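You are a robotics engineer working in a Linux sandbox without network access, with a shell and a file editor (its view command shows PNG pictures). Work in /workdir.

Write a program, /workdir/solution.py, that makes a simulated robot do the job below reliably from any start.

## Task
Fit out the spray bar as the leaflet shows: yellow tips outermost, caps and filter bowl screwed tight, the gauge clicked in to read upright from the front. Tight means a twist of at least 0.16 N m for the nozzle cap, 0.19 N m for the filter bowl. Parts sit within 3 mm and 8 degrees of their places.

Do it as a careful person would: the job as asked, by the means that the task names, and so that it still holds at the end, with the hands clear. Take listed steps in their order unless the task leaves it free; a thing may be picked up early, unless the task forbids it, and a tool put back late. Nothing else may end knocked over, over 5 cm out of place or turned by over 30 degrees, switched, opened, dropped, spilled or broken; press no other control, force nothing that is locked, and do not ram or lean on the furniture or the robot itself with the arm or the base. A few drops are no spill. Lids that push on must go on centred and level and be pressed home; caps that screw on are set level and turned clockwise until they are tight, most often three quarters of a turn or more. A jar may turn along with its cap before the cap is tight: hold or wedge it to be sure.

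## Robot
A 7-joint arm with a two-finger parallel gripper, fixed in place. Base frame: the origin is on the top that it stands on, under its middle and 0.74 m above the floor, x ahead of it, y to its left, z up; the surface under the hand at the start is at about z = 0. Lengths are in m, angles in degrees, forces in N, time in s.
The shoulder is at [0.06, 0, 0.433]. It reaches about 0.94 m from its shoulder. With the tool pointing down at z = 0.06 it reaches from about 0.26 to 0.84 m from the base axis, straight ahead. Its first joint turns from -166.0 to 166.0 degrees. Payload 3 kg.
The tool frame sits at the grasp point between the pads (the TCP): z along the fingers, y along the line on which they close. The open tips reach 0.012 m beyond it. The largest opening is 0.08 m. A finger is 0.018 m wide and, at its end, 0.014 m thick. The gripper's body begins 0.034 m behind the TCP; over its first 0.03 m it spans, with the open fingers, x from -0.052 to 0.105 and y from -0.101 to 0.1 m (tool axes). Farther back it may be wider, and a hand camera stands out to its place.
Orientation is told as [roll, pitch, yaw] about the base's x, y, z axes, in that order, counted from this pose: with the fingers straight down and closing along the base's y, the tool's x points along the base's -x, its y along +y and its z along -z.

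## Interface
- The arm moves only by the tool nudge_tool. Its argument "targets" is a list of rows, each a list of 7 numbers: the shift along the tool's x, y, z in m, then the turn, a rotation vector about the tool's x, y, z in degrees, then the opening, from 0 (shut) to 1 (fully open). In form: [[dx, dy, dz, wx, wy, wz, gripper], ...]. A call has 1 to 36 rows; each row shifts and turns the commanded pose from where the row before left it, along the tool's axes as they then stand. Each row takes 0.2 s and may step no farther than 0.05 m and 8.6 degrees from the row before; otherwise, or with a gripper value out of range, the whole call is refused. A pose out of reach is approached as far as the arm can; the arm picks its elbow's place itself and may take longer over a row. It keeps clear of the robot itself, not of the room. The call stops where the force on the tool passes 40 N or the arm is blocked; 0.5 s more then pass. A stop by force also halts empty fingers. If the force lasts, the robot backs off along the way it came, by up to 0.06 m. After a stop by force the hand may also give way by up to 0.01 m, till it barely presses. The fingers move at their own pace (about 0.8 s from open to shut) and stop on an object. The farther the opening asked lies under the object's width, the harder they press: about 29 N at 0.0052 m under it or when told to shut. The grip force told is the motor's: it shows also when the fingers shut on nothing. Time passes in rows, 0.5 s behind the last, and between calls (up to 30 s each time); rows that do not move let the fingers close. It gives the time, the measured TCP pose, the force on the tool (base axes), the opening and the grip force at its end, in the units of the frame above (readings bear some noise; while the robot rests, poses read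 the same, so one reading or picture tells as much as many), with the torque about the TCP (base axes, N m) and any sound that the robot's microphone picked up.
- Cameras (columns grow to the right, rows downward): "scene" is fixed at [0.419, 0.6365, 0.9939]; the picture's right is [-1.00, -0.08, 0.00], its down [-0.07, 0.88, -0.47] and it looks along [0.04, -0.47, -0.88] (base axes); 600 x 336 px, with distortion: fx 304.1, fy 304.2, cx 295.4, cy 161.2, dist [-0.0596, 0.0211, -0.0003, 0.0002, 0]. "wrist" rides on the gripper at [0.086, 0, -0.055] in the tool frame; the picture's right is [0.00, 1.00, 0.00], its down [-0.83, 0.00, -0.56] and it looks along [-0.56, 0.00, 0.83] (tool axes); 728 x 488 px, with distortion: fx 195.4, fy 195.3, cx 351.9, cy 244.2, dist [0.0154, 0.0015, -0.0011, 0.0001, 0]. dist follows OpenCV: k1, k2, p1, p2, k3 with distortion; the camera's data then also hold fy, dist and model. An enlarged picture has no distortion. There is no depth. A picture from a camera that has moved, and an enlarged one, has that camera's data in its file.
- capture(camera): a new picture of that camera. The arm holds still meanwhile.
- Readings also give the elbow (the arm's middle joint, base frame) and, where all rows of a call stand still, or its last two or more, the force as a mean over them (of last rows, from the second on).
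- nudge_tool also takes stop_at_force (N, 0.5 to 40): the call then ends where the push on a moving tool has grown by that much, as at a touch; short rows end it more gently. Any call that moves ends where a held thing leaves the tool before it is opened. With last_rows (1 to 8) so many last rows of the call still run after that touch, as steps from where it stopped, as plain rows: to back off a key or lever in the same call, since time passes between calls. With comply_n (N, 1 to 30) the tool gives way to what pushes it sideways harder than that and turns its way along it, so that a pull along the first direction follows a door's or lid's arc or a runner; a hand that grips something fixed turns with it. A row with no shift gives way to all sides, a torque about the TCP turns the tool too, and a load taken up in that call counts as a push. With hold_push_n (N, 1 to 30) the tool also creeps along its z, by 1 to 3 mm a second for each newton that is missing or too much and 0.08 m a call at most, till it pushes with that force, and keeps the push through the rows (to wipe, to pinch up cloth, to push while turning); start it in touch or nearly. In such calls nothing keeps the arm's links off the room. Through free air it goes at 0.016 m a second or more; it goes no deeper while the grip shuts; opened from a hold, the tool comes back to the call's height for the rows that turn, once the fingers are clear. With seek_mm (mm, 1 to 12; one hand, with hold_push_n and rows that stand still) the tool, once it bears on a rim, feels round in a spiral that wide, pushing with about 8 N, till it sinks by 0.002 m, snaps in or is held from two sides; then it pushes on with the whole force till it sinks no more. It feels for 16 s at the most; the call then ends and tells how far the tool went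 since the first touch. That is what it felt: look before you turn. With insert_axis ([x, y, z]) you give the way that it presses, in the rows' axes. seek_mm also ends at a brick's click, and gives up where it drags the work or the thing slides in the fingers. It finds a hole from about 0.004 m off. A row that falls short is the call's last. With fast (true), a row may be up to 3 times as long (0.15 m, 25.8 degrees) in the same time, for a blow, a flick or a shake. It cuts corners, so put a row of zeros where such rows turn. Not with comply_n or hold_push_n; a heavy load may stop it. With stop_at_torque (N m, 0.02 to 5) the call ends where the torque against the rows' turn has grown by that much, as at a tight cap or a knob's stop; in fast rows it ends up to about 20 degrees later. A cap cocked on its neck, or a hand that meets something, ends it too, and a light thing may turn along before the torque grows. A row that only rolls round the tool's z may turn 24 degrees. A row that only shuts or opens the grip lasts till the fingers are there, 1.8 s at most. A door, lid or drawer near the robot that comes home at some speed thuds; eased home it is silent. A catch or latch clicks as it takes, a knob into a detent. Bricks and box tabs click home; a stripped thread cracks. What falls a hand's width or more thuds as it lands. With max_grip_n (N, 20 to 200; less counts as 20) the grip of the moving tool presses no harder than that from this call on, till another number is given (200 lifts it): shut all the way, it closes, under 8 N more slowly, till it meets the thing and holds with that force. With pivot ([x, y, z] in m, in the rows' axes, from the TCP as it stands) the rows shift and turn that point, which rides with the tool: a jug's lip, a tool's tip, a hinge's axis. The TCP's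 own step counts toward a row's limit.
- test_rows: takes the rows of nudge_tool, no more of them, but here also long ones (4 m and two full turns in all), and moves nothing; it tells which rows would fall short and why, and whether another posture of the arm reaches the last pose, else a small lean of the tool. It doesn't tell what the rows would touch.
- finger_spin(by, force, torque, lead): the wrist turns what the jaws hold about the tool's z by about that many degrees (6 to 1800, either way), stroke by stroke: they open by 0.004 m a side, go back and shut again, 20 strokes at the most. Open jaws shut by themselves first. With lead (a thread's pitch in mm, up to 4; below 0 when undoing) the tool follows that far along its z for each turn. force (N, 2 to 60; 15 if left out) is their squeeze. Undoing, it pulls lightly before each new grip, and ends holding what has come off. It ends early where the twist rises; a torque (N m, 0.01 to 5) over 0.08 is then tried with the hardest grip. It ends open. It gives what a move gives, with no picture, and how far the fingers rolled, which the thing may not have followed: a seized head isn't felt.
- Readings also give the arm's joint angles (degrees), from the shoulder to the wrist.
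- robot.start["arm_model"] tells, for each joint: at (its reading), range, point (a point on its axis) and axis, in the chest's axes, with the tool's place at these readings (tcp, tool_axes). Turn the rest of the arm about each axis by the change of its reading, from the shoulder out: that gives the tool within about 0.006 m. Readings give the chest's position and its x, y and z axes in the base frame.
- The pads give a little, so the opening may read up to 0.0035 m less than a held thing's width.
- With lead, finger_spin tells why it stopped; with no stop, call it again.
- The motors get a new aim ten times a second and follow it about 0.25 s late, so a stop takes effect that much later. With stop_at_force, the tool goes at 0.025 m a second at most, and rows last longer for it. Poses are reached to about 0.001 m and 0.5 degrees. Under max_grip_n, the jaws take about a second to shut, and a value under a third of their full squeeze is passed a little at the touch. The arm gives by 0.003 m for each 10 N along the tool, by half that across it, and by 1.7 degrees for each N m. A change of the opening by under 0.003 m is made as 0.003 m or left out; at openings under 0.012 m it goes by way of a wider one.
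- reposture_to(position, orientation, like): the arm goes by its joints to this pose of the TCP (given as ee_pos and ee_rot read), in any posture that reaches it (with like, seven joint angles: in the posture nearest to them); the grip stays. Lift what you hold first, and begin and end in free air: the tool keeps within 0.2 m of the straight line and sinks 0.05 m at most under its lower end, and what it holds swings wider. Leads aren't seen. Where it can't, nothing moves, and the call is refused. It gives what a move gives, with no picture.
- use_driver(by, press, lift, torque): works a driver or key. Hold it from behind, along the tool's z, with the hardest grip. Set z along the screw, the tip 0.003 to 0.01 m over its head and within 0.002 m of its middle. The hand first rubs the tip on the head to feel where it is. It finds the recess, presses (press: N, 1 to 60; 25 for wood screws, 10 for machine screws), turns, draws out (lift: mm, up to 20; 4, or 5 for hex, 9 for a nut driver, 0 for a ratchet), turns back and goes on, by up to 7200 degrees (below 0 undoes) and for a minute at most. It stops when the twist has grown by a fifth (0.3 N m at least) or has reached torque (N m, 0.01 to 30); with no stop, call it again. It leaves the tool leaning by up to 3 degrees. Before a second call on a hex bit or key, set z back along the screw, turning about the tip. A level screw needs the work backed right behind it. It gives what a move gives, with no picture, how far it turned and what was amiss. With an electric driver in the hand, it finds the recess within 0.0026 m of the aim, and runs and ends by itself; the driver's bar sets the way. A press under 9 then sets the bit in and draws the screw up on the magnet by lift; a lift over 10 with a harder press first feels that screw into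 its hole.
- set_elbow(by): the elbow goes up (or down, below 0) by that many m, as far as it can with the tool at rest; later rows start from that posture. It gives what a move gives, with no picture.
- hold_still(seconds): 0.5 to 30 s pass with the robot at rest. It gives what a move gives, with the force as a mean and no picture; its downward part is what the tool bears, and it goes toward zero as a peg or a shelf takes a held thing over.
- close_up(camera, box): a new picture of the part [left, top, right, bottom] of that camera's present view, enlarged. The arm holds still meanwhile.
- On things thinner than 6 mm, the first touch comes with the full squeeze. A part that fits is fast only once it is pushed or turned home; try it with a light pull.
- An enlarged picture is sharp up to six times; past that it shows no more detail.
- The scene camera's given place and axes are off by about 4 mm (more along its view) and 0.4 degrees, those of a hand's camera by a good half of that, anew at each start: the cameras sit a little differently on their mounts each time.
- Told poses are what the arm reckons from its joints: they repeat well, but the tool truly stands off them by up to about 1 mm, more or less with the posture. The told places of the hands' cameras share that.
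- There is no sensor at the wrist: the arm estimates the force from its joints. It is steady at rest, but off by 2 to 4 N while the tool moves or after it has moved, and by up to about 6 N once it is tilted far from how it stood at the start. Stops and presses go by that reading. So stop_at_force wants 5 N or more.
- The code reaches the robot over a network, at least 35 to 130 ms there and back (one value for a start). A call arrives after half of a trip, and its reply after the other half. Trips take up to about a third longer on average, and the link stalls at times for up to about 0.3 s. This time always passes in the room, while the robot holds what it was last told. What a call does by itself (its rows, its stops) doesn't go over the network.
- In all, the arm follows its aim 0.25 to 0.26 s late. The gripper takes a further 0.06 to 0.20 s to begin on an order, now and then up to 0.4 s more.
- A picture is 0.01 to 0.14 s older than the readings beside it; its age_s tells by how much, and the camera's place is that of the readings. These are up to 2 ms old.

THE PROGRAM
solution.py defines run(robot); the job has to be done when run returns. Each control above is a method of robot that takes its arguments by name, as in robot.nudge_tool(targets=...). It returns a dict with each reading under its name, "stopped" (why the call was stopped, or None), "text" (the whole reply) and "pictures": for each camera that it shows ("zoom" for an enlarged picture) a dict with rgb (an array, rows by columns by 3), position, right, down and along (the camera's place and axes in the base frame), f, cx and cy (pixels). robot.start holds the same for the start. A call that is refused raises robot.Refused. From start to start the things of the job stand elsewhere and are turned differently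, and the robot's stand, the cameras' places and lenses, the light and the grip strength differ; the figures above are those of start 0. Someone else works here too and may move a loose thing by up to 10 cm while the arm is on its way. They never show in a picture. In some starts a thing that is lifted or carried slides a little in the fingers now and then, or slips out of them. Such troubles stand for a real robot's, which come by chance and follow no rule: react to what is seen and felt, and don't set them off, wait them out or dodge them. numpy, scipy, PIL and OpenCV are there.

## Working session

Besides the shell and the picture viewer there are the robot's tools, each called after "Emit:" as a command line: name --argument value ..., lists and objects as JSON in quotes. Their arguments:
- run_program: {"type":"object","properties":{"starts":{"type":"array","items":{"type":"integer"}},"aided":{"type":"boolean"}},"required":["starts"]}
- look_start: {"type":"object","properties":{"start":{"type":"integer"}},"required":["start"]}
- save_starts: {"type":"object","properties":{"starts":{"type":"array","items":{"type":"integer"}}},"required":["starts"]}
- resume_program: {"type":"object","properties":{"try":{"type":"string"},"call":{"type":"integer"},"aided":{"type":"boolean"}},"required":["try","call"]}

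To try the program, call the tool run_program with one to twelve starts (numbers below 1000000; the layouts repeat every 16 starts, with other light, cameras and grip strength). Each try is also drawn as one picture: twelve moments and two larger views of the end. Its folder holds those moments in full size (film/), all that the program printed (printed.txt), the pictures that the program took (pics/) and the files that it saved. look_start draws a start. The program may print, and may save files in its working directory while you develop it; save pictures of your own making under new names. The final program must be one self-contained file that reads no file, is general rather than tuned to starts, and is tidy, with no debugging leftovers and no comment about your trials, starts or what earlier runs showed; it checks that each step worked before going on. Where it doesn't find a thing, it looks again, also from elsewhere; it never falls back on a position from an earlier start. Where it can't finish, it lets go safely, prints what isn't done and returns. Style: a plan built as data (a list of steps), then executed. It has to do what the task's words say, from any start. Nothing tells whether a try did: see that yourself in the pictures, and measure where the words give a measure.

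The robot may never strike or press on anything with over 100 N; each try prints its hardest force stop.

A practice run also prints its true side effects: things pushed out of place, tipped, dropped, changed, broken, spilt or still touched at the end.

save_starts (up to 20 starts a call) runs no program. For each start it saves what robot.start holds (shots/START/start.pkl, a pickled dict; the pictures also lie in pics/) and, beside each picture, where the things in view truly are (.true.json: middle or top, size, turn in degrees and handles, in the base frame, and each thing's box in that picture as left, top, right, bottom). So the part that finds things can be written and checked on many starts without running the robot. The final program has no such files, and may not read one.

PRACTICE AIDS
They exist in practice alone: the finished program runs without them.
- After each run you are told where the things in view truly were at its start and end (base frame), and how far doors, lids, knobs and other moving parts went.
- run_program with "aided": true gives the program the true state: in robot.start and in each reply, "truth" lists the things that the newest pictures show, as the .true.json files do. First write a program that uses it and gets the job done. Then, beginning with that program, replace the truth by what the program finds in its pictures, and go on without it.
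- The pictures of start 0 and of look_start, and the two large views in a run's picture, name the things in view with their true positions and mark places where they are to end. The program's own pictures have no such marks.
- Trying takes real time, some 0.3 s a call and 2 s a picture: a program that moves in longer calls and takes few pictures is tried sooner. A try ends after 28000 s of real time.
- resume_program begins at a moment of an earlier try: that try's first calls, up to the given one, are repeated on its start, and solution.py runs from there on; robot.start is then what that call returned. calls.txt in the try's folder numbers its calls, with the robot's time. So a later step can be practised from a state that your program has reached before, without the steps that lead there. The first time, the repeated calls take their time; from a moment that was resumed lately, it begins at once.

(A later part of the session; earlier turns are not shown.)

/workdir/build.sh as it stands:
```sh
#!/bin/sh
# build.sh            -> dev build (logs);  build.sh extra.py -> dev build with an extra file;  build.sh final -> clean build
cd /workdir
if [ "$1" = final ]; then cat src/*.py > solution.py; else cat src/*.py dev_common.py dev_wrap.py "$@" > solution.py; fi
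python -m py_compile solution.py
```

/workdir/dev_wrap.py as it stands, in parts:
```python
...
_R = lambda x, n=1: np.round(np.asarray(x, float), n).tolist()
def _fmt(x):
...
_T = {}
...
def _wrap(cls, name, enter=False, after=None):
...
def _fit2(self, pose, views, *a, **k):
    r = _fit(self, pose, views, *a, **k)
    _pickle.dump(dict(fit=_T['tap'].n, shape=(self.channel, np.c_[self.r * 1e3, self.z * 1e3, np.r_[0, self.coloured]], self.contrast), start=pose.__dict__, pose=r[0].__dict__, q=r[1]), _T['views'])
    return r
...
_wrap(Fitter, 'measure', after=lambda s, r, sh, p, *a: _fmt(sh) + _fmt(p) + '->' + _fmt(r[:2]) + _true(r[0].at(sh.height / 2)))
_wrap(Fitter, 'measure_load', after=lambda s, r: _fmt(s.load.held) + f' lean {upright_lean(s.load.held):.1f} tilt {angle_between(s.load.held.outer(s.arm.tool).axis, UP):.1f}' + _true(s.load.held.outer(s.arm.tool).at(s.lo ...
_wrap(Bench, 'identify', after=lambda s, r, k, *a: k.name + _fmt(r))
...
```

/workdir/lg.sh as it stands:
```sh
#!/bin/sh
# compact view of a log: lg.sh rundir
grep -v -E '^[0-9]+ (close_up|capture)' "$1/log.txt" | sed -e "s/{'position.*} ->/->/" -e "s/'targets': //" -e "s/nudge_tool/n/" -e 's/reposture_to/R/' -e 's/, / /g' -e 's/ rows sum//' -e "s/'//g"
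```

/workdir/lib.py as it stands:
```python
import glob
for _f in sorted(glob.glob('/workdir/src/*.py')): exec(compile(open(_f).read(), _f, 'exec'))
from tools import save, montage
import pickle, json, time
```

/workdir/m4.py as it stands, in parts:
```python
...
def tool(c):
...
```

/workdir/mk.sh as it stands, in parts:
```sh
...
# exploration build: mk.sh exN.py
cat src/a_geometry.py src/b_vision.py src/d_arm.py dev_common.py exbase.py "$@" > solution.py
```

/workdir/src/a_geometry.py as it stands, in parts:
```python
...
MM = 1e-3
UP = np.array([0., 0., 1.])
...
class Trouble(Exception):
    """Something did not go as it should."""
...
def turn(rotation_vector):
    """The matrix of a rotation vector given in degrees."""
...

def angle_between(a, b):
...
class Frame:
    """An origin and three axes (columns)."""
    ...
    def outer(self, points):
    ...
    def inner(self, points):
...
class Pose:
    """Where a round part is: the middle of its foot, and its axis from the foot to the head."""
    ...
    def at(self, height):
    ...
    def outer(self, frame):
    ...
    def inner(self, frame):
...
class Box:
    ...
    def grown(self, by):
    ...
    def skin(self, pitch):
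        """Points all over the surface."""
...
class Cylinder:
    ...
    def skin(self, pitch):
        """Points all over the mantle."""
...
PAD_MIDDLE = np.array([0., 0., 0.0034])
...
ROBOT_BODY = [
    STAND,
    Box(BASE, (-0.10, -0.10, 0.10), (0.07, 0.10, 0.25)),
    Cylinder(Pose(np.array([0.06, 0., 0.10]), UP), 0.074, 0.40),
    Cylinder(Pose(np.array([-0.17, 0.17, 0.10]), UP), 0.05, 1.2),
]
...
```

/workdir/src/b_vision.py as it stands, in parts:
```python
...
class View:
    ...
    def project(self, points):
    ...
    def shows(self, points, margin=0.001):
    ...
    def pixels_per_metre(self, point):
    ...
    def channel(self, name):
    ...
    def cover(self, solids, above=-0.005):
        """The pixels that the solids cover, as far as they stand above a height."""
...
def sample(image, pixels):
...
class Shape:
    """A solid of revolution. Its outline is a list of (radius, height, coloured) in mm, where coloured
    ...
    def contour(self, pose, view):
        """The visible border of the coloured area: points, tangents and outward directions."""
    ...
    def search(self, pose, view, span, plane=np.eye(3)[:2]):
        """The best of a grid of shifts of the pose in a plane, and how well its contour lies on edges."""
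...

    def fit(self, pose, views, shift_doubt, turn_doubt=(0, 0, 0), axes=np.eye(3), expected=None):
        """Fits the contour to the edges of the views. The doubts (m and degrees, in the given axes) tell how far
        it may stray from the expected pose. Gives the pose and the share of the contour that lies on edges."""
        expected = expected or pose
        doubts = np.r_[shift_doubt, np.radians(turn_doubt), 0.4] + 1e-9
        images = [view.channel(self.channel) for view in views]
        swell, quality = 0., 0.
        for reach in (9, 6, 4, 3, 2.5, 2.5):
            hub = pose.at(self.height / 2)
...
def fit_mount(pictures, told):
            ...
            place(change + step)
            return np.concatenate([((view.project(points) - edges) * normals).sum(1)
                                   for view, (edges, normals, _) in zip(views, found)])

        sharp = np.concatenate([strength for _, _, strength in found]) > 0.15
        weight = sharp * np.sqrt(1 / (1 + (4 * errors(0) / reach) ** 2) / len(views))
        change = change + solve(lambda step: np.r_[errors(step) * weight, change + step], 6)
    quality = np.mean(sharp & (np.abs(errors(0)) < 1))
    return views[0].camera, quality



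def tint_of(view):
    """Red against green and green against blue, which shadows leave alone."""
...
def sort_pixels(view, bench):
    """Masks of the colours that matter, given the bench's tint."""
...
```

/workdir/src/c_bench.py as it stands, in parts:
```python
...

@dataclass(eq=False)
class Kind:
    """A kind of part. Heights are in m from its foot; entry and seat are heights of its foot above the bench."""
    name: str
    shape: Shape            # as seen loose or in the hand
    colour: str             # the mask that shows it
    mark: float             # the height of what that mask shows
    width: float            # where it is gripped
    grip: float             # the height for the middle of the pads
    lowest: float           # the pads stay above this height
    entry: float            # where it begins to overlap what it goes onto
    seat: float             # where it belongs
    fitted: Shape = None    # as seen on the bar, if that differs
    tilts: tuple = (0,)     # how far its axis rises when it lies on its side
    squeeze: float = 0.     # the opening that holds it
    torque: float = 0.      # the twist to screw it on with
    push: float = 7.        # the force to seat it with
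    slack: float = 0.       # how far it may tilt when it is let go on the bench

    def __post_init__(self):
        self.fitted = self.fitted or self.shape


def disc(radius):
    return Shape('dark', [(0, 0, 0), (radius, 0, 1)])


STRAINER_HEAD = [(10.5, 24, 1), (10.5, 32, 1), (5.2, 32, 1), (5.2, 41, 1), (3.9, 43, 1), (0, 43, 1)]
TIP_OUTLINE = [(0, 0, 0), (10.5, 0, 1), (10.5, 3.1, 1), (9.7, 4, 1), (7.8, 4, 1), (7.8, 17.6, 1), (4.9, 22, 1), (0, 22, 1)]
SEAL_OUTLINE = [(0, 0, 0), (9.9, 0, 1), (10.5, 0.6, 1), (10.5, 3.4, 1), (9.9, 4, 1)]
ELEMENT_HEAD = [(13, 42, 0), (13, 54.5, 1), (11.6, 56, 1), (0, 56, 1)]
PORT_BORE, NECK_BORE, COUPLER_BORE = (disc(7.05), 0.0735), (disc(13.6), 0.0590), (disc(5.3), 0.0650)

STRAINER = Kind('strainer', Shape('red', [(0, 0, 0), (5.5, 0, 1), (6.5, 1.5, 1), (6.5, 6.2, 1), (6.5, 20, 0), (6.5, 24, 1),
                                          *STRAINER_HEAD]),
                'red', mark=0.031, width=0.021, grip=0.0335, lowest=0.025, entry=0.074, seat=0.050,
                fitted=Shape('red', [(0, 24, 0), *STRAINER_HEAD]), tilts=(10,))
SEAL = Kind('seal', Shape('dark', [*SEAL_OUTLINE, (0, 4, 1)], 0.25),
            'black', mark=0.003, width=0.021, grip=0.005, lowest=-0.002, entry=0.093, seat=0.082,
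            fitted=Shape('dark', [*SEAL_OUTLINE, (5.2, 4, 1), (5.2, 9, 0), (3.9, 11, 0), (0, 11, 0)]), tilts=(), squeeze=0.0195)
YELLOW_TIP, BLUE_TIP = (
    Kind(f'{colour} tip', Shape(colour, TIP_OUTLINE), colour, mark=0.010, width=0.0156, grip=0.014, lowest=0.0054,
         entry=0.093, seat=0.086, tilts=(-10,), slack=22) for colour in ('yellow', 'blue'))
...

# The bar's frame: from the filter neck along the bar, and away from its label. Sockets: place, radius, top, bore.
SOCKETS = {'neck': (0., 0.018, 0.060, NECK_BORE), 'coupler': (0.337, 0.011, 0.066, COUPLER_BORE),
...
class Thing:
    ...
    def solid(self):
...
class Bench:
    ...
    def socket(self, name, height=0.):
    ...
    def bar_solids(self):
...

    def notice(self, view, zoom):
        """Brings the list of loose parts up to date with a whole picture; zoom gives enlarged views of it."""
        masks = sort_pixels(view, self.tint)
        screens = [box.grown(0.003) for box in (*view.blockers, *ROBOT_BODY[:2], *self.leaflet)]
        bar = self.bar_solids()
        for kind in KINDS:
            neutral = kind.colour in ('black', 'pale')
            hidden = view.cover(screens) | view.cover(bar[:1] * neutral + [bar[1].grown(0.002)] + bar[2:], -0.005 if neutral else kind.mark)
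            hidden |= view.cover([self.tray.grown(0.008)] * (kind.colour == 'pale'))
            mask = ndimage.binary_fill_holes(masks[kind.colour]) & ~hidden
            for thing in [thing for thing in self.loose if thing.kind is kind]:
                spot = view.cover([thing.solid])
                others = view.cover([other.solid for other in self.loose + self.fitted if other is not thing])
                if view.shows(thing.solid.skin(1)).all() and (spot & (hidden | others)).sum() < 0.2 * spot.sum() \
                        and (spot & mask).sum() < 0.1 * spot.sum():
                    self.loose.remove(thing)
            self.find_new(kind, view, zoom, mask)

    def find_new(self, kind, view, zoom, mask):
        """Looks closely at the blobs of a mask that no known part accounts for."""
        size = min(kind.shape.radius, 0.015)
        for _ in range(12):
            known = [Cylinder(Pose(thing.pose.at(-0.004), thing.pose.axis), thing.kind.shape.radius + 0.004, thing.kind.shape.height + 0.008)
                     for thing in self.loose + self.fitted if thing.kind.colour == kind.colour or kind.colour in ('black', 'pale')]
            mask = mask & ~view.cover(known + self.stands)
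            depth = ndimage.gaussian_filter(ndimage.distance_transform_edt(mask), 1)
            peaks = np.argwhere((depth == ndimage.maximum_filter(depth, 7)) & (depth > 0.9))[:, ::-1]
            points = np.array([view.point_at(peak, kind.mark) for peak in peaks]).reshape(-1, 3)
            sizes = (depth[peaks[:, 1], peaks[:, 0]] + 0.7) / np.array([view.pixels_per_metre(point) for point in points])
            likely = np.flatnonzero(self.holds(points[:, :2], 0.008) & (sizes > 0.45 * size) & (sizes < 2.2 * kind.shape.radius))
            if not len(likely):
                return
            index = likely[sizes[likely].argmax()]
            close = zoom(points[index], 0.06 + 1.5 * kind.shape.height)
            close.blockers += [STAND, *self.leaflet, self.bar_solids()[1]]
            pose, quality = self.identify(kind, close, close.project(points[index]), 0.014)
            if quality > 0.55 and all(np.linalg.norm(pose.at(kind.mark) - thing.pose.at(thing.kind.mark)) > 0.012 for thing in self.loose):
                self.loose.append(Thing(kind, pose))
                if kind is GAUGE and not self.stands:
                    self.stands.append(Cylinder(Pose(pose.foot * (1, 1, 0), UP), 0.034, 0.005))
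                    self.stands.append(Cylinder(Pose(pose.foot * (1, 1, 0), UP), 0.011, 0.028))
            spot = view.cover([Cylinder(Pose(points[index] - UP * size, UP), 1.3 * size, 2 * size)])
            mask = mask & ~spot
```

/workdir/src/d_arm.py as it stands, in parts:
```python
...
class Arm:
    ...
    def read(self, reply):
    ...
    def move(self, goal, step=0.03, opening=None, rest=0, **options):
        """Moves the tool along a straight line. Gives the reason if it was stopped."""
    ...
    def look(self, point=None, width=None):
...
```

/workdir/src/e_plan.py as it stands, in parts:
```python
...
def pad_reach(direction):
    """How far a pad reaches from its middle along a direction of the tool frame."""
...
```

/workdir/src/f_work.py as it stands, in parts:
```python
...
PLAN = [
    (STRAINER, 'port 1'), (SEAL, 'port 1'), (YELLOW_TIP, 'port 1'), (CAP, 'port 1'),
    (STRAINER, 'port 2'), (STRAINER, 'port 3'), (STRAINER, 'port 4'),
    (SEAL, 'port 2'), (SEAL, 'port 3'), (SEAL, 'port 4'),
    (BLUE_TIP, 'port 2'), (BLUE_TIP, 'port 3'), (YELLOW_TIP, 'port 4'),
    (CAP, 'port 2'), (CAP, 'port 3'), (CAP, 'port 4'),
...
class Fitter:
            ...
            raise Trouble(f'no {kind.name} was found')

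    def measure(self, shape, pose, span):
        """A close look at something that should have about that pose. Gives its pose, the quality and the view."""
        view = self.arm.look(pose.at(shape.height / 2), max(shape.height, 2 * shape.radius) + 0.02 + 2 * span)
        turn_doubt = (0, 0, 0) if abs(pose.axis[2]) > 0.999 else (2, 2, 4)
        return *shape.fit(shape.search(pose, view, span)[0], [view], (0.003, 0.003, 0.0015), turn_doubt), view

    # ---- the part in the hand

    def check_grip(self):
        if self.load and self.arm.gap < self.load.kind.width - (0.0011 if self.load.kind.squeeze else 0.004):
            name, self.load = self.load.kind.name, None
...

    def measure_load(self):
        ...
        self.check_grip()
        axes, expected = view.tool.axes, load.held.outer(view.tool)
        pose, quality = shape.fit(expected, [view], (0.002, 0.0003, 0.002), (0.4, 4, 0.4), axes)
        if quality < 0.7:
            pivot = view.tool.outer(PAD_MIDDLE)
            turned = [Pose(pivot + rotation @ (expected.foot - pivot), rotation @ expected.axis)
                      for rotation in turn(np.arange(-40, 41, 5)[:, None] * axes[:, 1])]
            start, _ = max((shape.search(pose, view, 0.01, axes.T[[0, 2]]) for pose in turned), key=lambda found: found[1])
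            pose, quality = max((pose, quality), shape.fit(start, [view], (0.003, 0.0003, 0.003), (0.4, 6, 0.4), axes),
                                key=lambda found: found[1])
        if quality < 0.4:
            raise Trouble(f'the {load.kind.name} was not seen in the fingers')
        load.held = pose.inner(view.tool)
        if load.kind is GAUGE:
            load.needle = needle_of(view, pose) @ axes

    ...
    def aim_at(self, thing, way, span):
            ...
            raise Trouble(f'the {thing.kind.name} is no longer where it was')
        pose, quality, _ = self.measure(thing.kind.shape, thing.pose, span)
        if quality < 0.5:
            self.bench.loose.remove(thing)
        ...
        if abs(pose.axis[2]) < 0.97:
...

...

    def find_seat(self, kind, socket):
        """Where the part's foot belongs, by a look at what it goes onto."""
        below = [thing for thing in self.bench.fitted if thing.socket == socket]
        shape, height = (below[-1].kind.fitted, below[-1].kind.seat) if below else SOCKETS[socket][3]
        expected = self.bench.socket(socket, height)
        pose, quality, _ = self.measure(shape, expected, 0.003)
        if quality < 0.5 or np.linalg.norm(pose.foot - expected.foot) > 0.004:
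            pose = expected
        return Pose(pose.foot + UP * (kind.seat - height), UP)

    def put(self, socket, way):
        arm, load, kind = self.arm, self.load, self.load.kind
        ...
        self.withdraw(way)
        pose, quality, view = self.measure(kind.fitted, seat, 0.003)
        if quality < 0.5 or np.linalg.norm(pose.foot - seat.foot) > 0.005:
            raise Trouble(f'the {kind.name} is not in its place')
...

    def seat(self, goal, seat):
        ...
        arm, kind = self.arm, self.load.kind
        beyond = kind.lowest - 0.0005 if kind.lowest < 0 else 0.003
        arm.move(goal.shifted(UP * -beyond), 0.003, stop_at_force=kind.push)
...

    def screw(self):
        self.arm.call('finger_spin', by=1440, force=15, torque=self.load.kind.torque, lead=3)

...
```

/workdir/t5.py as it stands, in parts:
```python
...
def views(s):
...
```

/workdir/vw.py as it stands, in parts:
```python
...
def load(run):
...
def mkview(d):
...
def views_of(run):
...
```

```bash
cd /workdir && ./lg.sh runs/012_start0 | grep -v identify | awk '/^364 R/{f=1} f' | grep '#' | cut -c1-200 | head -40; python vw.py runs/012_start0 62 367 406 462 475 523 -n
```

```text
  # notice 3 3 2 2 4 1 1 1
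  # choose (yellow tip port 1) -> (yellow tipP[249.5 122.2 9.3]ax[0.869 -0.463 -0.172] Way(at [263.0 115.0 13.8] h152 l4 hov[0.0 0.0 68.0] c1.57 q[-4.0 29.0 10.0 157.0 -121.0 3.0 -25.0])) 5.9s
  # > take (yellow tipP[249.5 122.2 9.3]ax[0.869 -0.463 -0.172] Way(at [263.0 115.0 13.8] h152 l4 hov[0.0 0.0 68.0] c1.57 q[-4.0 29.0 10.0 157.0 -121.0 3.0 -25.0]))
  # notice 3 3 2 2 4 1 1 2
  # measure (Syellow P[249.5 122.2 9.3]ax[0.869 -0.463 -0.172] 0.008) -> (P[243.3 123.5 9.5]ax[0.864 -0.462 -0.2] 0.97 view) 
  # measure (Syellow P[243.3 123.5 9.5]ax[0.864 -0.462 -0.2] 0.003) -> (P[244.5 122.5 11.6]ax[0.864 -0.459 -0.206] 0.78 view) 
  # measure_load P[-15.4 0.1 3.7]ax[0.992 0.001 0.125] lean -97.2
  # way_to_socket (port 1) -> None 
  # > set_down ()
  # > lower (Way(at [296.8 278.0 16.1] h30 l-7 hov[0.0 0.0 72.0] c0.07 q[44.0 25.0 5.0 153.0 2.0 9.0 16.0]) [0.3 0.28 0.0])
  # measure_load P[-15.5 0.0 3.8]ax[0.993 0.005 0.117] lean -96.7
  # notice 3 3 2 2 4 1 1 2
  # choose (yellow tip port 1) -> (yellow tipP[308.8 284.7 9.5]ax[-0.855 -0.493 -0.16] Way(at [292.3 275.2 16.2] h210 l-36 hov[0.0 0.0 68.0] c1.80 q[15.0 29.0 29.0 154.0 -152.0 41.0 -21.0])) 6.6s
  # > take (yellow tipP[308.8 284.7 9.5]ax[-0.855 -0.493 -0.16] Way(at [292.3 275.2 16.2] h210 l-36 hov[0.0 0.0 68.0] c1.80 q[15.0 29.0 29.0 154.0 -152.0 41.0 -21.0]))
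  # notice 3 3 2 2 4 1 1 2
  # measure (Syellow P[308.8 284.7 9.5]ax[-0.855 -0.493 -0.16] 0.008) -> (P[304.8 280.9 8.1]ax[-0.851 -0.495 -0.173] 0.943 view) 
  # measure (Syellow P[304.8 280.9 8.1]ax[-0.851 -0.495 -0.173] 0.003) -> (P[305.0 281.1 9.0]ax[-0.851 -0.496 -0.176] 0.809 view) 
  # measure_load P[12.8 -0.2 18.1]ax[-0.898 0.009 -0.439] lean 64.0
  # way_to_socket (port 1) -> Way(at [481.1 46.6 105.4] h190 l64 hov[0.0 0.0 23.0] c0.37 q[9.0 49.0 -2.0 98.0 -1.0 97.0 -182.0]) 
  # > put (port 1 Way(at [481.1 46.6 105.4] h190 l64 hov[0.0 0.0 23.0] c0.37 q[9.0 49.0 -2.0 98.0 -1.0 97.0 -182.0]))
  # measure_load P[8.1 -0.0 25.5]ax[-0.535 0.006 -0.845] lean 32.4
  # measure (Sdark P[470.6 44.7 82.0] 0.003) -> (P[466.5 43.8 81.8] 0.516 view) 
  # !! TROUBLE in put the yellow tip has turned in the fingers
  # > recover (the yellow tip has turned in the fingers)
  # way_to_socket (port 1) -> Way(at [477.4 44.8 111.9] h180 l32 hov[0.0 0.0 23.0] c0.37 q[4.0 28.0 1.0 127.0 2.0 57.0 -176.0]) 
  # > put (port 1 Way(at [477.4 44.8 111.9] h180 l32 hov[0.0 0.0 23.0] c0.37 q[4.0 28.0 1.0 127.0 2.0 57.0 -176.0]))
  # measure_load P[14.0 -0.0 19.4]ax[-0.894 0.002 -0.448] lean 63.4
  # measure (Sdark P[470.6 44.7 82.0] 0.003) -> (P[471.0 43.8 82.2] 0.949 view) 
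  # !! TROUBLE in put the yellow tip has turned in the fingers
  # > recover (the yellow tip has turned in the fingers)
  # way_to_socket (port 1) -> Way(at [481.6 46.7 107.2] h190 l63 hov[0.0 0.0 23.0] c0.37 q[9.0 49.0 -2.0 98.0 -1.0 96.0 -182.0]) 
  # > put (port 1 Way(at [481.6 46.7 107.2] h190 l63 hov[0.0 0.0 23.0] c0.37 q[9.0 49.0 -2.0 98.0 -1.0 96.0 -182.0]))
  # measure_load P[13.7 0.2 19.7]ax[-0.887 -0.002 -0.463] lean 62.4
  # measure (Sdark P[470.6 44.7 82.0] 0.003) -> (P[468.2 43.7 81.8] 0.731 view) 
  # seat (F[479.2 45.7 107.0] h190.0 P[468.2 43.7 85.8]) -> True 
  # measure (Syellow P[468.2 43.7 85.8] 0.003) -> (P[466.9 42.5 86.0] 0.407 view) 
  # !! TROUBLE in put the yellow tip is not in its place
  # > recover (the yellow tip is not in its place)
  # > look_at ([0.479 0.046 0.13] 0.22)
  # notice 3 3 1 2 4 1 1 2
```

View /workdir/v/a.png

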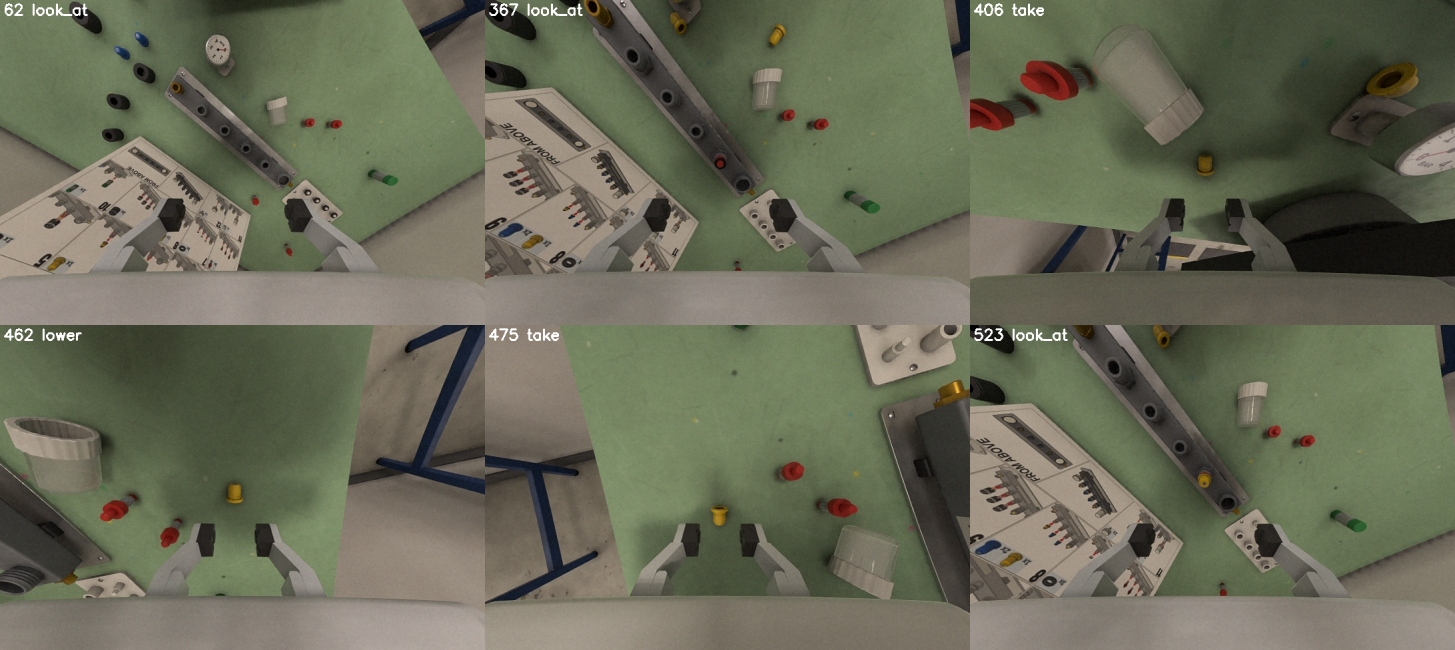

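```bash
cd /workdir && python vw.py runs/012_start0 499 510 512 519 -g
```

```text
(no output)
```

View /workdir/v/a.png

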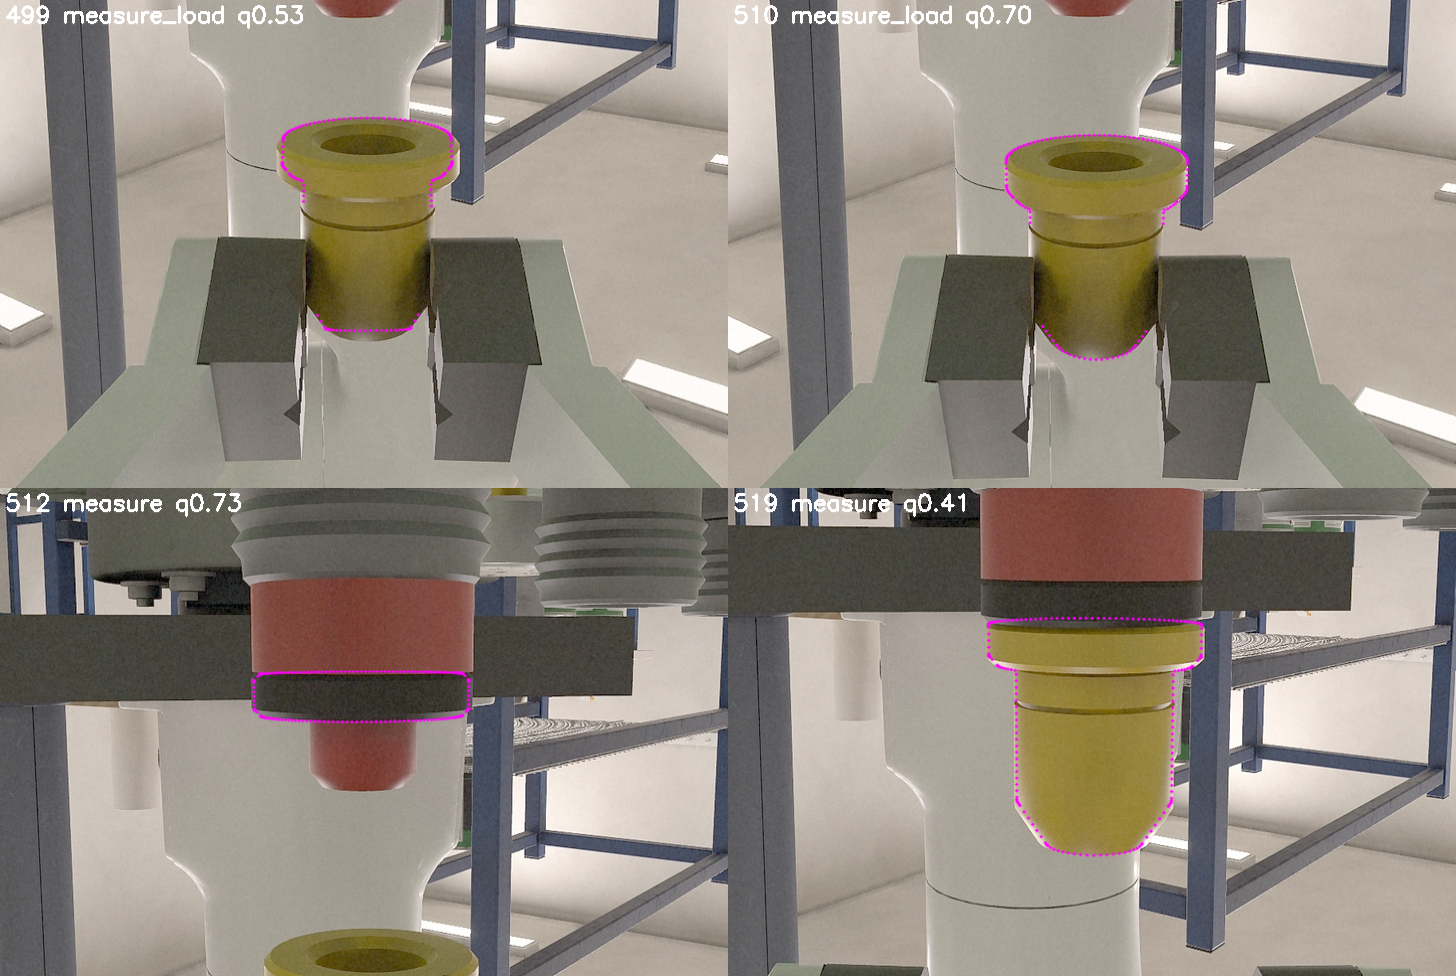

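```bash
cd /workdir && cat > t7.py <<'EOF'
from vw import *
R='runs/012_start0'; V=views_of(R); D=load(R)
def tip(rt=4.9,rd=2.5,rf=10.5,flanks=False): return Shape('yellow',[(0,0,0),(rf,0,1),(rf,3.1,1),(9.7,4,1),(7.8,4,1),(7.8,17.6,1),(rt,22,1),(rd,22,1),(0,22,0)],flanks=flanks)
import copy
def nf(s): s=copy.copy(s); s.flanks=False; return s
for shs,pairs in (((YELLOW_TIP.shape,tip(),tip(5,2.55)),((258,263),(319,324),(440,445),(485,490))),((STRAINER.shape,nf(STRAINER.shape)),((138,143),)),((SEAL.shape,),((194,199),))):
  for a,b in pairs:
    print(a,b)
    for sh in shs:
        va,vb=mkview(V[a]),mkview(V[b]); p=Pose(**[f for f in D if f.get('fit')==b][-1]['pose']); td=(0,0,0) if p.axis[2]>.99 else (2,2,4)
        out=''
        for vs in ([va],[vb],[va,vb]):
            r,q=sh.fit(sh.search(p,vs[-1],.003)[0],vs,(.003,.003,.003),td); out+=f' {np.round(r.foot*1e3,1)} q{q:.2f}'
        print('   ',out)
EOF
python t7.py
```

```text
258 263
     [  86.  -275.5   -1.5] q0.93 [ 8.60e+01 -2.75e+02 -1.00e-01] q0.91 [ 8.590e+01 -2.748e+02  2.000e-01] q0.91
     [  85.9 -274.8   -0.4] q0.86 [ 8.60e+01 -2.75e+02 -1.00e-01] q0.80 [ 8.590e+01 -2.748e+02  1.000e-01] q0.80
     [  85.9 -274.9   -0.6] q0.84 [ 8.60e+01 -2.75e+02 -2.00e-01] q0.80 [  85.9 -274.9    0. ] q0.83
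319 324
     [  56.5 -243.6   -2. ] q0.98 [ 5.660e+01 -2.432e+02 -1.000e-01] q0.87 [ 5.660e+01 -2.432e+02 -1.000e-01] q0.92
     [  56.5 -243.3   -0.7] q0.89 [ 5.66e+01 -2.43e+02  1.00e-01] q0.77 [ 5.650e+01 -2.432e+02 -1.000e-01] q0.80
     [  56.5 -243.3   -0.9] q0.89 [  56.6 -243.1   -0. ] q0.76 [ 5.650e+01 -2.432e+02 -2.000e-01] q0.82
440 445
     [243.3 123.5   9.6] q0.97 [244.6 122.4  11.6] q0.80 [244.8 122.5  11.8] q0.71
     [243.4 123.5   9.6] q0.93 [244.7 122.4  11.7] q0.68 [244.7 122.6  11.6] q0.67
     [243.3 123.5   9.5] q0.97 [244.9 122.3  11.7] q0.70 [244.6 122.6  11.6] q0.68
485 490
     [304.7 280.8   7.4] q0.92 [305.  281.    8.9] q0.80 [305.  281.    8.9] q0.84
     [304.7 280.8   7.1] q0.95 [305.  281.1   8.9] q0.81 [304.9 281.    8.7] q0.85
     [304.7 280.8   6.8] q0.96 [304.9 281.    8.6] q0.82 [304.9 281.    8.5] q0.87
138 143
     [606.3  24.2  -0. ] q0.75 [6.062e+02 2.440e+01 3.000e-01] q0.82 [6.06e+02 2.43e+01 5.00e-01] q0.78
     [ 6.063e+02  2.420e+01 -1.000e-01] q0.75 [6.062e+02 2.440e+01 3.000e-01] q0.82 [6.06e+02 2.43e+01 4.00e-01] q0.79
194 199
     [592.4 190.9  15.2] q1.00 [592.2 190.8  15.6] q1.00 [592.1 190.8  15.7] q1.00
```

```bash
cd /workdir && python - <<'EOF'
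s=open('src/b_vision.py').read()
s=s.replace('''    def fit(self, pose, views, shift_doubt''','''    def likeness(self, pose, view):
        """The share of the contour that has the colour inside it and not outside."""
        points, _, outward = self.contour(pose, view)
        if len(points) < 12:
            return 0.
        image, aside = view.channel(self.channel), outward * max(0.8 * MM, 1.5 / view.pixels_per_metre(pose.foot))
        inside, outside = (sample(image, view.project(points + side * aside)) for side in (-1, 1))
        return float(np.mean(inside - outside > 1.5 * self.contrast))

    def fit(self, pose, views, shift_doubt''')
s=s.replace("    return views[0].camera, quality\n\n\n\n","    return views[0].camera, quality\n\n\n")
open('src/b_vision.py','w').write(s)

s=open('src/c_bench.py').read()
a=s.index('@dataclass(eq=False)\nclass Kind'); b=s.index("# The bar's frame")
s=s[:a]+'''@dataclass(eq=False)
class Kind:
    """A kind of part. Heights are in m from its foot; entry and seat are heights of its foot above the bench."""
    name: str
    count: int
    shape: Shape            # as seen loose or in the hand
    colour: str             # the mask that shows it
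    mark: float             # the height of what that mask shows
    width: float            # where it is gripped
    grip: float             # the height for the middle of the pads
    lowest: float           # the pads stay above this height
    entry: float            # where it begins to overlap what it goes onto
    seat: float             # where it belongs
    guide: tuple            # the shape of what it goes onto, and the height of that
    fitted: Shape = None    # as seen on the bar, if that differs
    tilts: tuple = (0,)     # how far its axis rises when it lies on its side
    squeeze: float = 0.     # the opening that holds it
    torque: float = 0.      # the twist to screw it on with
    push: float = 7.        # the force to seat it with
    slack: float = 0.       # how far it may tilt when it is let go on the bench

    def __post_init__(self):
        self.fitted = self.fitted or self.shape


def disc(radius):
    return Shape('dark', [(0, 0, 0), (radius, 0, 1)])


STRAINER_HEAD = [(10.5, 24, 1), (10.5, 32, 1), (5.2, 32, 1), (5.2, 41, 1), (3.9, 43, 1), (0, 43, 1)]
TIP_OUTLINE = [(0, 0, 0), (10.5, 0, 1), (10.5, 3.1, 1), (9.7, 4, 1), (7.8, 4, 1), (7.8, 17.6, 1), (4.9, 22, 1), (2.5, 22, 1),
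               (0, 22, 0)]
SEAL_OUTLINE = [(0, 0, 0), (9.9, 0, 1), (10.5, 0.6, 1), (10.5, 3.4, 1), (9.9, 4, 1)]
ELEMENT_HEAD = [(13, 42, 0), (13, 54.5, 1), (11.6, 56, 1), (0, 56, 1)]
PORT_BORE, NECK_BORE, COUPLER_BORE = (disc(7.05), 0.0735), (disc(13.6), 0.0590), (disc(5.3), 0.0650)
BARE_STRAINER = Shape('red', [(0, 24, 0), *STRAINER_HEAD])
SEALED_STRAINER = Shape('red', [(0, 24, 0), *STRAINER_HEAD[:2], (10.5, 35.4, 0), (9.9, 36, 0), (5.2, 36, 0), *STRAINER_HEAD[3:]])
COVERED_STRAINER = Shape('red', [(0, 24, 0), *STRAINER_HEAD[:2], (10.5, 40, 0), (0, 40, 0)])
STANDING_ELEMENT = Shape('green', [(0, 20, 0), (13, 20, 0), *ELEMENT_HEAD], 0.08)

STRAINER = Kind('strainer', 4, Shape('red', [(0, 0, 0), (5.5, 0, 1), (6.5, 1.5, 1), (6.5, 6.2, 1), (6.5, 20, 0), (6.5, 24, 1),
                                             *STRAINER_HEAD]),
                'red', mark=0.031, width=0.021, grip=0.0335, lowest=0.025, entry=0.074, seat=0.050, guide=PORT_BORE,
                fitted=BARE_STRAINER, tilts=(10,))
SEAL = Kind('seal', 4, Shape('dark', [*SEAL_OUTLINE, (0, 4, 1)], 0.25),
            'black', mark=0.003, width=0.021, grip=0.005, lowest=-0.002, entry=0.093, seat=0.082, guide=(BARE_STRAINER, 0.050),
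            fitted=Shape('dark', [*SEAL_OUTLINE, (5.2, 4, 1), (5.2, 9, 0), (3.9, 11, 0), (0, 11, 0)]), tilts=(), squeeze=0.0195)
YELLOW_TIP, BLUE_TIP = (
    Kind(f'{colour} tip', 2, Shape(colour, TIP_OUTLINE, flanks=False), colour, mark=0.010, width=0.0156, grip=0.014,
         lowest=0.0054, entry=0.093, seat=0.086, guide=(SEALED_STRAINER, 0.050), tilts=(-10,), slack=22)
    for colour in ('yellow', 'blue'))
CAP = Kind('cap', 4, Shape('dark', [(0, 0, 0), (16.4, 0, 1), (17.05, 2, 1), (17.05, 24.3, 1), (16.6, 25, 1), (16.6, 27, 1),
                                    (15.8, 28, 1), (0, 28, 1)]),
           'black', mark=0.020, width=0.034, grip=0.017, lowest=0.005, entry=0.108, seat=0.065, guide=(COVERED_STRAINER, 0.050),
           torque=0.24, slack=22)
ELEMENT = Kind('filter element', 1, Shape('green', [(0, 0, 0), (11.6, 0, 1), (13, 1.5, 1), (13, 14, 1), *ELEMENT_HEAD], 0.08),
               'green', mark=0.050, width=0.026, grip=0.046, lowest=0.036, entry=0.060, seat=0.040, guide=NECK_BORE,
               fitted=STANDING_ELEMENT)
BOWL = Kind('filter bowl', 1, Shape('pale', [(0, 0, 0), (23.4, 0, 1), (23.4, 17.2, 1), (21.3, 17.2, 1), (21.2, 55.6, 1),
                                             (17.2, 60, 1), (13.9, 61, 1), (0, 61, 1)], 0.06),
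            'pale', mark=0.025, width=0.0425, grip=0.040, lowest=0.025, entry=0.096, seat=0.047, guide=(STANDING_ELEMENT, 0.040),
            tilts=(-3,), torque=0.28, slack=10)
GAUGE = Kind('gauge', 1, Shape('light', [(0, 0, 0), (5, 0, 0), (5, 26, 0), (25, 26, 0), (25, 48, 0), (23, 48, 0), (0, 48, 1)]),
             'pale', mark=0.048, width=0.050, grip=0.039, lowest=0.028, entry=0.066, seat=0.048, guide=COUPLER_BORE,
             tilts=(), push=30.)
KINDS = (STRAINER, SEAL, YELLOW_TIP, BLUE_TIP, CAP, ELEMENT, GAUGE, BOWL)

'''+s[b:]
a=s.index("    def notice(self, view, zoom):"); b=s.index("    def find_new(")
s=s[:a]+'''    def missing(self, kind):
        return kind.count - sum(thing.kind is kind for thing in self.loose + self.fitted)

    def notice(self, view, zoom):
        """Brings the list of loose parts up to date with a whole picture; zoom gives enlarged views of it."""
        masks = sort_pixels(view, self.tint)
        screens = view.cover([box.grown(0.003) for box in (*view.blockers, *ROBOT_BODY[:2], *self.leaflet)])
        bar = self.bar_solids()
        for kind in KINDS:
            neutral = kind.colour in ('black', 'pale')
            hidden = screens | view.cover(bar[:1] * neutral + [bar[1].grown(0.002)] + bar[2:], -0.005 if neutral else kind.mark)
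            hidden |= view.cover([self.tray.grown(0.008)] * (kind.colour == 'pale'))
            mask = ndimage.binary_fill_holes(masks[kind.colour]) & ~hidden
            doubtful = [thing for thing in self.loose if thing.kind is kind and self.looks_amiss(thing, view, hidden)]
            self.loose = [thing for thing in self.loose if thing not in doubtful]
            self.find_new(kind, view, zoom, mask)
            for thing in doubtful:
                spot = view.cover([thing.solid])
                if self.missing(kind) and self.is_vacant(thing.pose.at(kind.mark)) and (spot & mask).sum() > 0.1 * spot.sum():
                    self.loose.append(thing)

    def looks_amiss(self, thing, view, hidden):
        """Whether a part's place is in plain view, but the part doesn't show there."""
        shape, spot = thing.kind.shape, view.cover([thing.solid])
        others = view.cover([other.solid for other in self.loose + self.fitted if other is not thing])
        if not view.shows(thing.solid.skin(1)).all() or (spot & (hidden | others)).sum() > 0.2 * spot.sum() \\
                or np.linalg.norm(thing.pose.foot - view.camera.origin) > 0.4:
            return False
        return shape.likeness(shape.search(thing.pose, view, 0.006)[0], view) < 0.55

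    def is_vacant(self, point):
        return all(np.linalg.norm(point - thing.pose.at(thing.kind.mark)) > 0.014 for thing in self.loose)

'''+s[b:]
s=s.replace("""        for _ in range(12):
            known =""","""        for _ in range(12):
            if not self.missing(kind):
                return
            known =""")
s=s.replace("if quality > 0.55 and all(np.linalg.norm(pose.at(kind.mark) - thing.pose.at(thing.kind.mark)) > 0.012 for thing in self.loose):","if quality > 0.55 and self.is_vacant(pose.at(kind.mark)):")
open('src/c_bench.py','w').write(s)

s=open('src/f_work.py').read()
a=s.index("    def measure(self, shape"); b=s.index("    # ---- the part in the hand")
s=s[:a]+'''    def measure(self, shape, pose, span, turn_doubt=(0, 0, 0)):
        """A close look at something that should have about that pose. Gives its pose, the likeness and the view."""
        view = self.arm.look(pose.at(shape.height / 2), max(shape.height, 2 * shape.radius) + 0.02 + 2 * span)
        pose, _ = shape.fit(shape.search(pose, view, span)[0], [view], (0.003, 0.003, 0.0015), turn_doubt)
        return pose, shape.likeness(pose, view), view

'''+s[b:]
a=s.index("        axes, expected = view.tool.axes, load.held.outer(view.tool)"); b=s.index("        if load.kind is GAUGE:\n            load.needle")
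s=s[:a]+'''        axes, expected = view.tool.axes, load.held.outer(view.tool)
        pose, quality = shape.fit(expected, [view], (0.0002, 0.0002, 0.0002), (0.3, 0.5, 0.3), axes)
        if shape.likeness(pose, view) < 0.6 or np.linalg.norm(pose.foot - expected.foot) > 0.0006:
            pivot = view.tool.outer(PAD_MIDDLE)
            turned = [Pose(pivot + rotation @ (expected.foot - pivot), rotation @ expected.axis)
                      for rotation in turn(np.arange(-40, 41, 5)[:, None] * axes[:, 1])]
            start, _ = max((shape.search(pose, view, 0.01, axes.T[[0, 2]]) for pose in turned), key=lambda found: found[1])
            pose, _ = max((pose, quality + 0.05), shape.fit(start, [view], (0.002, 0.0003, 0.002), (0.4, 6, 0.4), axes, expected),
                          key=lambda found: found[1])
            if shape.likeness(pose, view) < 0.4:
                raise Trouble(f'the {load.kind.name} was not seen in the fingers')
            load.held = pose.inner(view.tool)
'''+s[b:]
s=s.replace("pose, quality, _ = self.measure(thing.kind.shape, thing.pose, span)\n        if quality < 0.5:","pose, likeness, _ = self.measure(thing.kind.shape, thing.pose, span, (0, 0, 0) if abs(thing.pose.axis[2]) > 0.999 else (2, 2, 4))\n        if likeness < 0.5:")
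a=s.index("    def find_seat("); b=s.index("    def put(")
s=s[:a]+'''    def find_seat(self, kind, socket):
        """Where the part's foot belongs, by a look at what it goes onto."""
        shape, height = kind.guide
        expected = self.bench.socket(socket, height)
        pose, likeness, _ = self.measure(shape, expected, 0.003)
        if likeness < 0.5 or np.linalg.norm(pose.foot - expected.foot) > 0.004:
            pose = expected
        return Pose(pose.foot + UP * (kind.seat - height), UP)

'''+s[b:]
s=s.replace("""        pose, quality, view = self.measure(kind.fitted, seat, 0.003)
        if quality < 0.5 or""","""        pose, likeness, view = self.measure(kind.fitted, seat, 0.003, (3, 3, 0))
        if likeness < 0.5 or angle_between(pose.axis, UP) > 8 or""")
a=s.index("        beyond = kind.lowest"); b=s.index("    def screw(")
s=s[:a]+'''        held = self.load.held
        early = max(0., held.foot @ -held.axis * 0 + ((PAD_MIDDLE - held.foot) @ -held.axis + pad_reach(held.axis)))
        for _ in range(4):
            before = arm.tool.origin[2]
            arm.move(Frame(np.r_[arm.aim.origin[:2], goal.origin[2] - 0.003], goal.axes), 0.003, stop_at_force=kind.push)
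            if arm.tool.origin[2] - goal.origin[2] < early + (0.012 if kind.torque else 0.0015):
                return True
            if before - arm.tool.origin[2] < 0.0005:
                break
        return False

'''.replace("held.foot @ -held.axis * 0 + ((PAD_MIDDLE - held.foot) @ -held.axis + pad_reach(held.axis))","(held.foot - PAD_MIDDLE) @ held.axis + pad_reach(held.axis)")+s[b:]
open('src/f_work.py','w').write(s)
s=open('dev_wrap.py').read()
s=s.replace("self.coloured]], self.contrast)","self.coloured]], self.contrast, self.flanks)")
s=s.replace("_wrap(Fitter, 'measure_load', after=lambda s, r: _fmt(s.load.held)","""_like = Shape.likeness
def _like2(self, pose, view):
    r = _T['like'] = _like(self, pose, view); _T['pose'] = pose; return r
Shape.likeness = _like2
_wrap(Fitter, 'measure_load', after=lambda s, r: f"like {_T['like']:.2f} d{_R((_T['pose'].inner(s.arm.tool).foot - s.load.held.foot) * 1e3)} " + _fmt(s.load.held)""")
open('dev_wrap.py','w').write(s)
EOF
cat > x_four.py <<'EOF'
PLAN[:] = PLAN[:4]
EOF
./build.sh x_four.py
```

```text
(no output)
```

Emit:
run_program --starts '[0]' --aided true

```text
start 0: the program ran to its end; ended at 310 s after 215 calls; force stops 0; side effects: none; picture: runs/013_start0/film.png
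truly, at the start (base frame, m): nozzle strainer middle [0.378, 0.166, 0.022], turned 48.0 degrees; nozzle seal middle [0.687, 0.286, 0.017], turned -135.0 degrees; nozzle strainer middle [0.605, 0.024, 0.022], turned 160.0 degrees; nozzle seal middle [0.655, 0.254, 0.017], turned -135.0 degrees; blue spray tip middle [0.196, -0.266, 0.011], turned 174.0 degrees; nozzle strainer middle [0.388, 0.233, 0.022], turned 172.0 degrees; nozzle seal middle [0.623, 0.222, 0.017], turned -135.0 degrees; blue spray tip middle [0.175, -0.215, 0.011], turned -165.0 degrees; nozzle strainer middle [0.829, 0.14, 0.022], turned 47.0 degrees; nozzle seal middle [0.591, 0.19, 0.017], turned -135.0 degrees; yellow spray tip middle [0.056, -0.241, 0.011], turned -132.0 degrees; filter element middle [0.548, 0.387, 0.028], turned -129.0 degrees; nozzle cap middle [0.24, -0.226, 0.014], turned -151.0 degrees; nozzle cap middle [0.14, -0.313, 0.014], turned -141.0 degrees; nozzle cap middle [0.372, -0.352, 0.014], turned -138.0 degrees; nozzle cap middle [0.294, -0.308, 0.014], turned 63.0 degrees
truly, at the end (base frame, m): nozzle strainer middle [0.378, 0.166, 0.022], turned 48.0 degrees; yellow spray tip middle [0.469, 0.045, 0.097], turned -163.0 degrees; blue spray tip middle [0.196, -0.266, 0.011], turned 174.0 degrees; nozzle strainer middle [0.388, 0.233, 0.022], turned 172.0 degrees; blue spray tip middle [0.175, -0.215, 0.011], turned -165.0 degrees; nozzle strainer middle [0.829, 0.14, 0.022], turned 47.0 degrees; yellow spray tip middle [0.056, -0.241, 0.011], turned -132.0 degrees; filter element middle [0.548, 0.387, 0.028], turned -129.0 degrees; nozzle cap middle [0.469, 0.045, 0.08], turned -36.0 degrees; nozzle cap middle [0.14, -0.313, 0.014], turned -141.0 degrees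; nozzle cap middle [0.294, -0.308, 0.014], turned 63.0 degrees; filter bowl middle [0.347, 0.087, 0.023], turned 11.0 degrees; pressure gauge middle [0.223, -0.046, 0.031], turned -135.0 degrees; leaflet middle [0.597, -0.207, 0.133], turned -135.0 degrees
```

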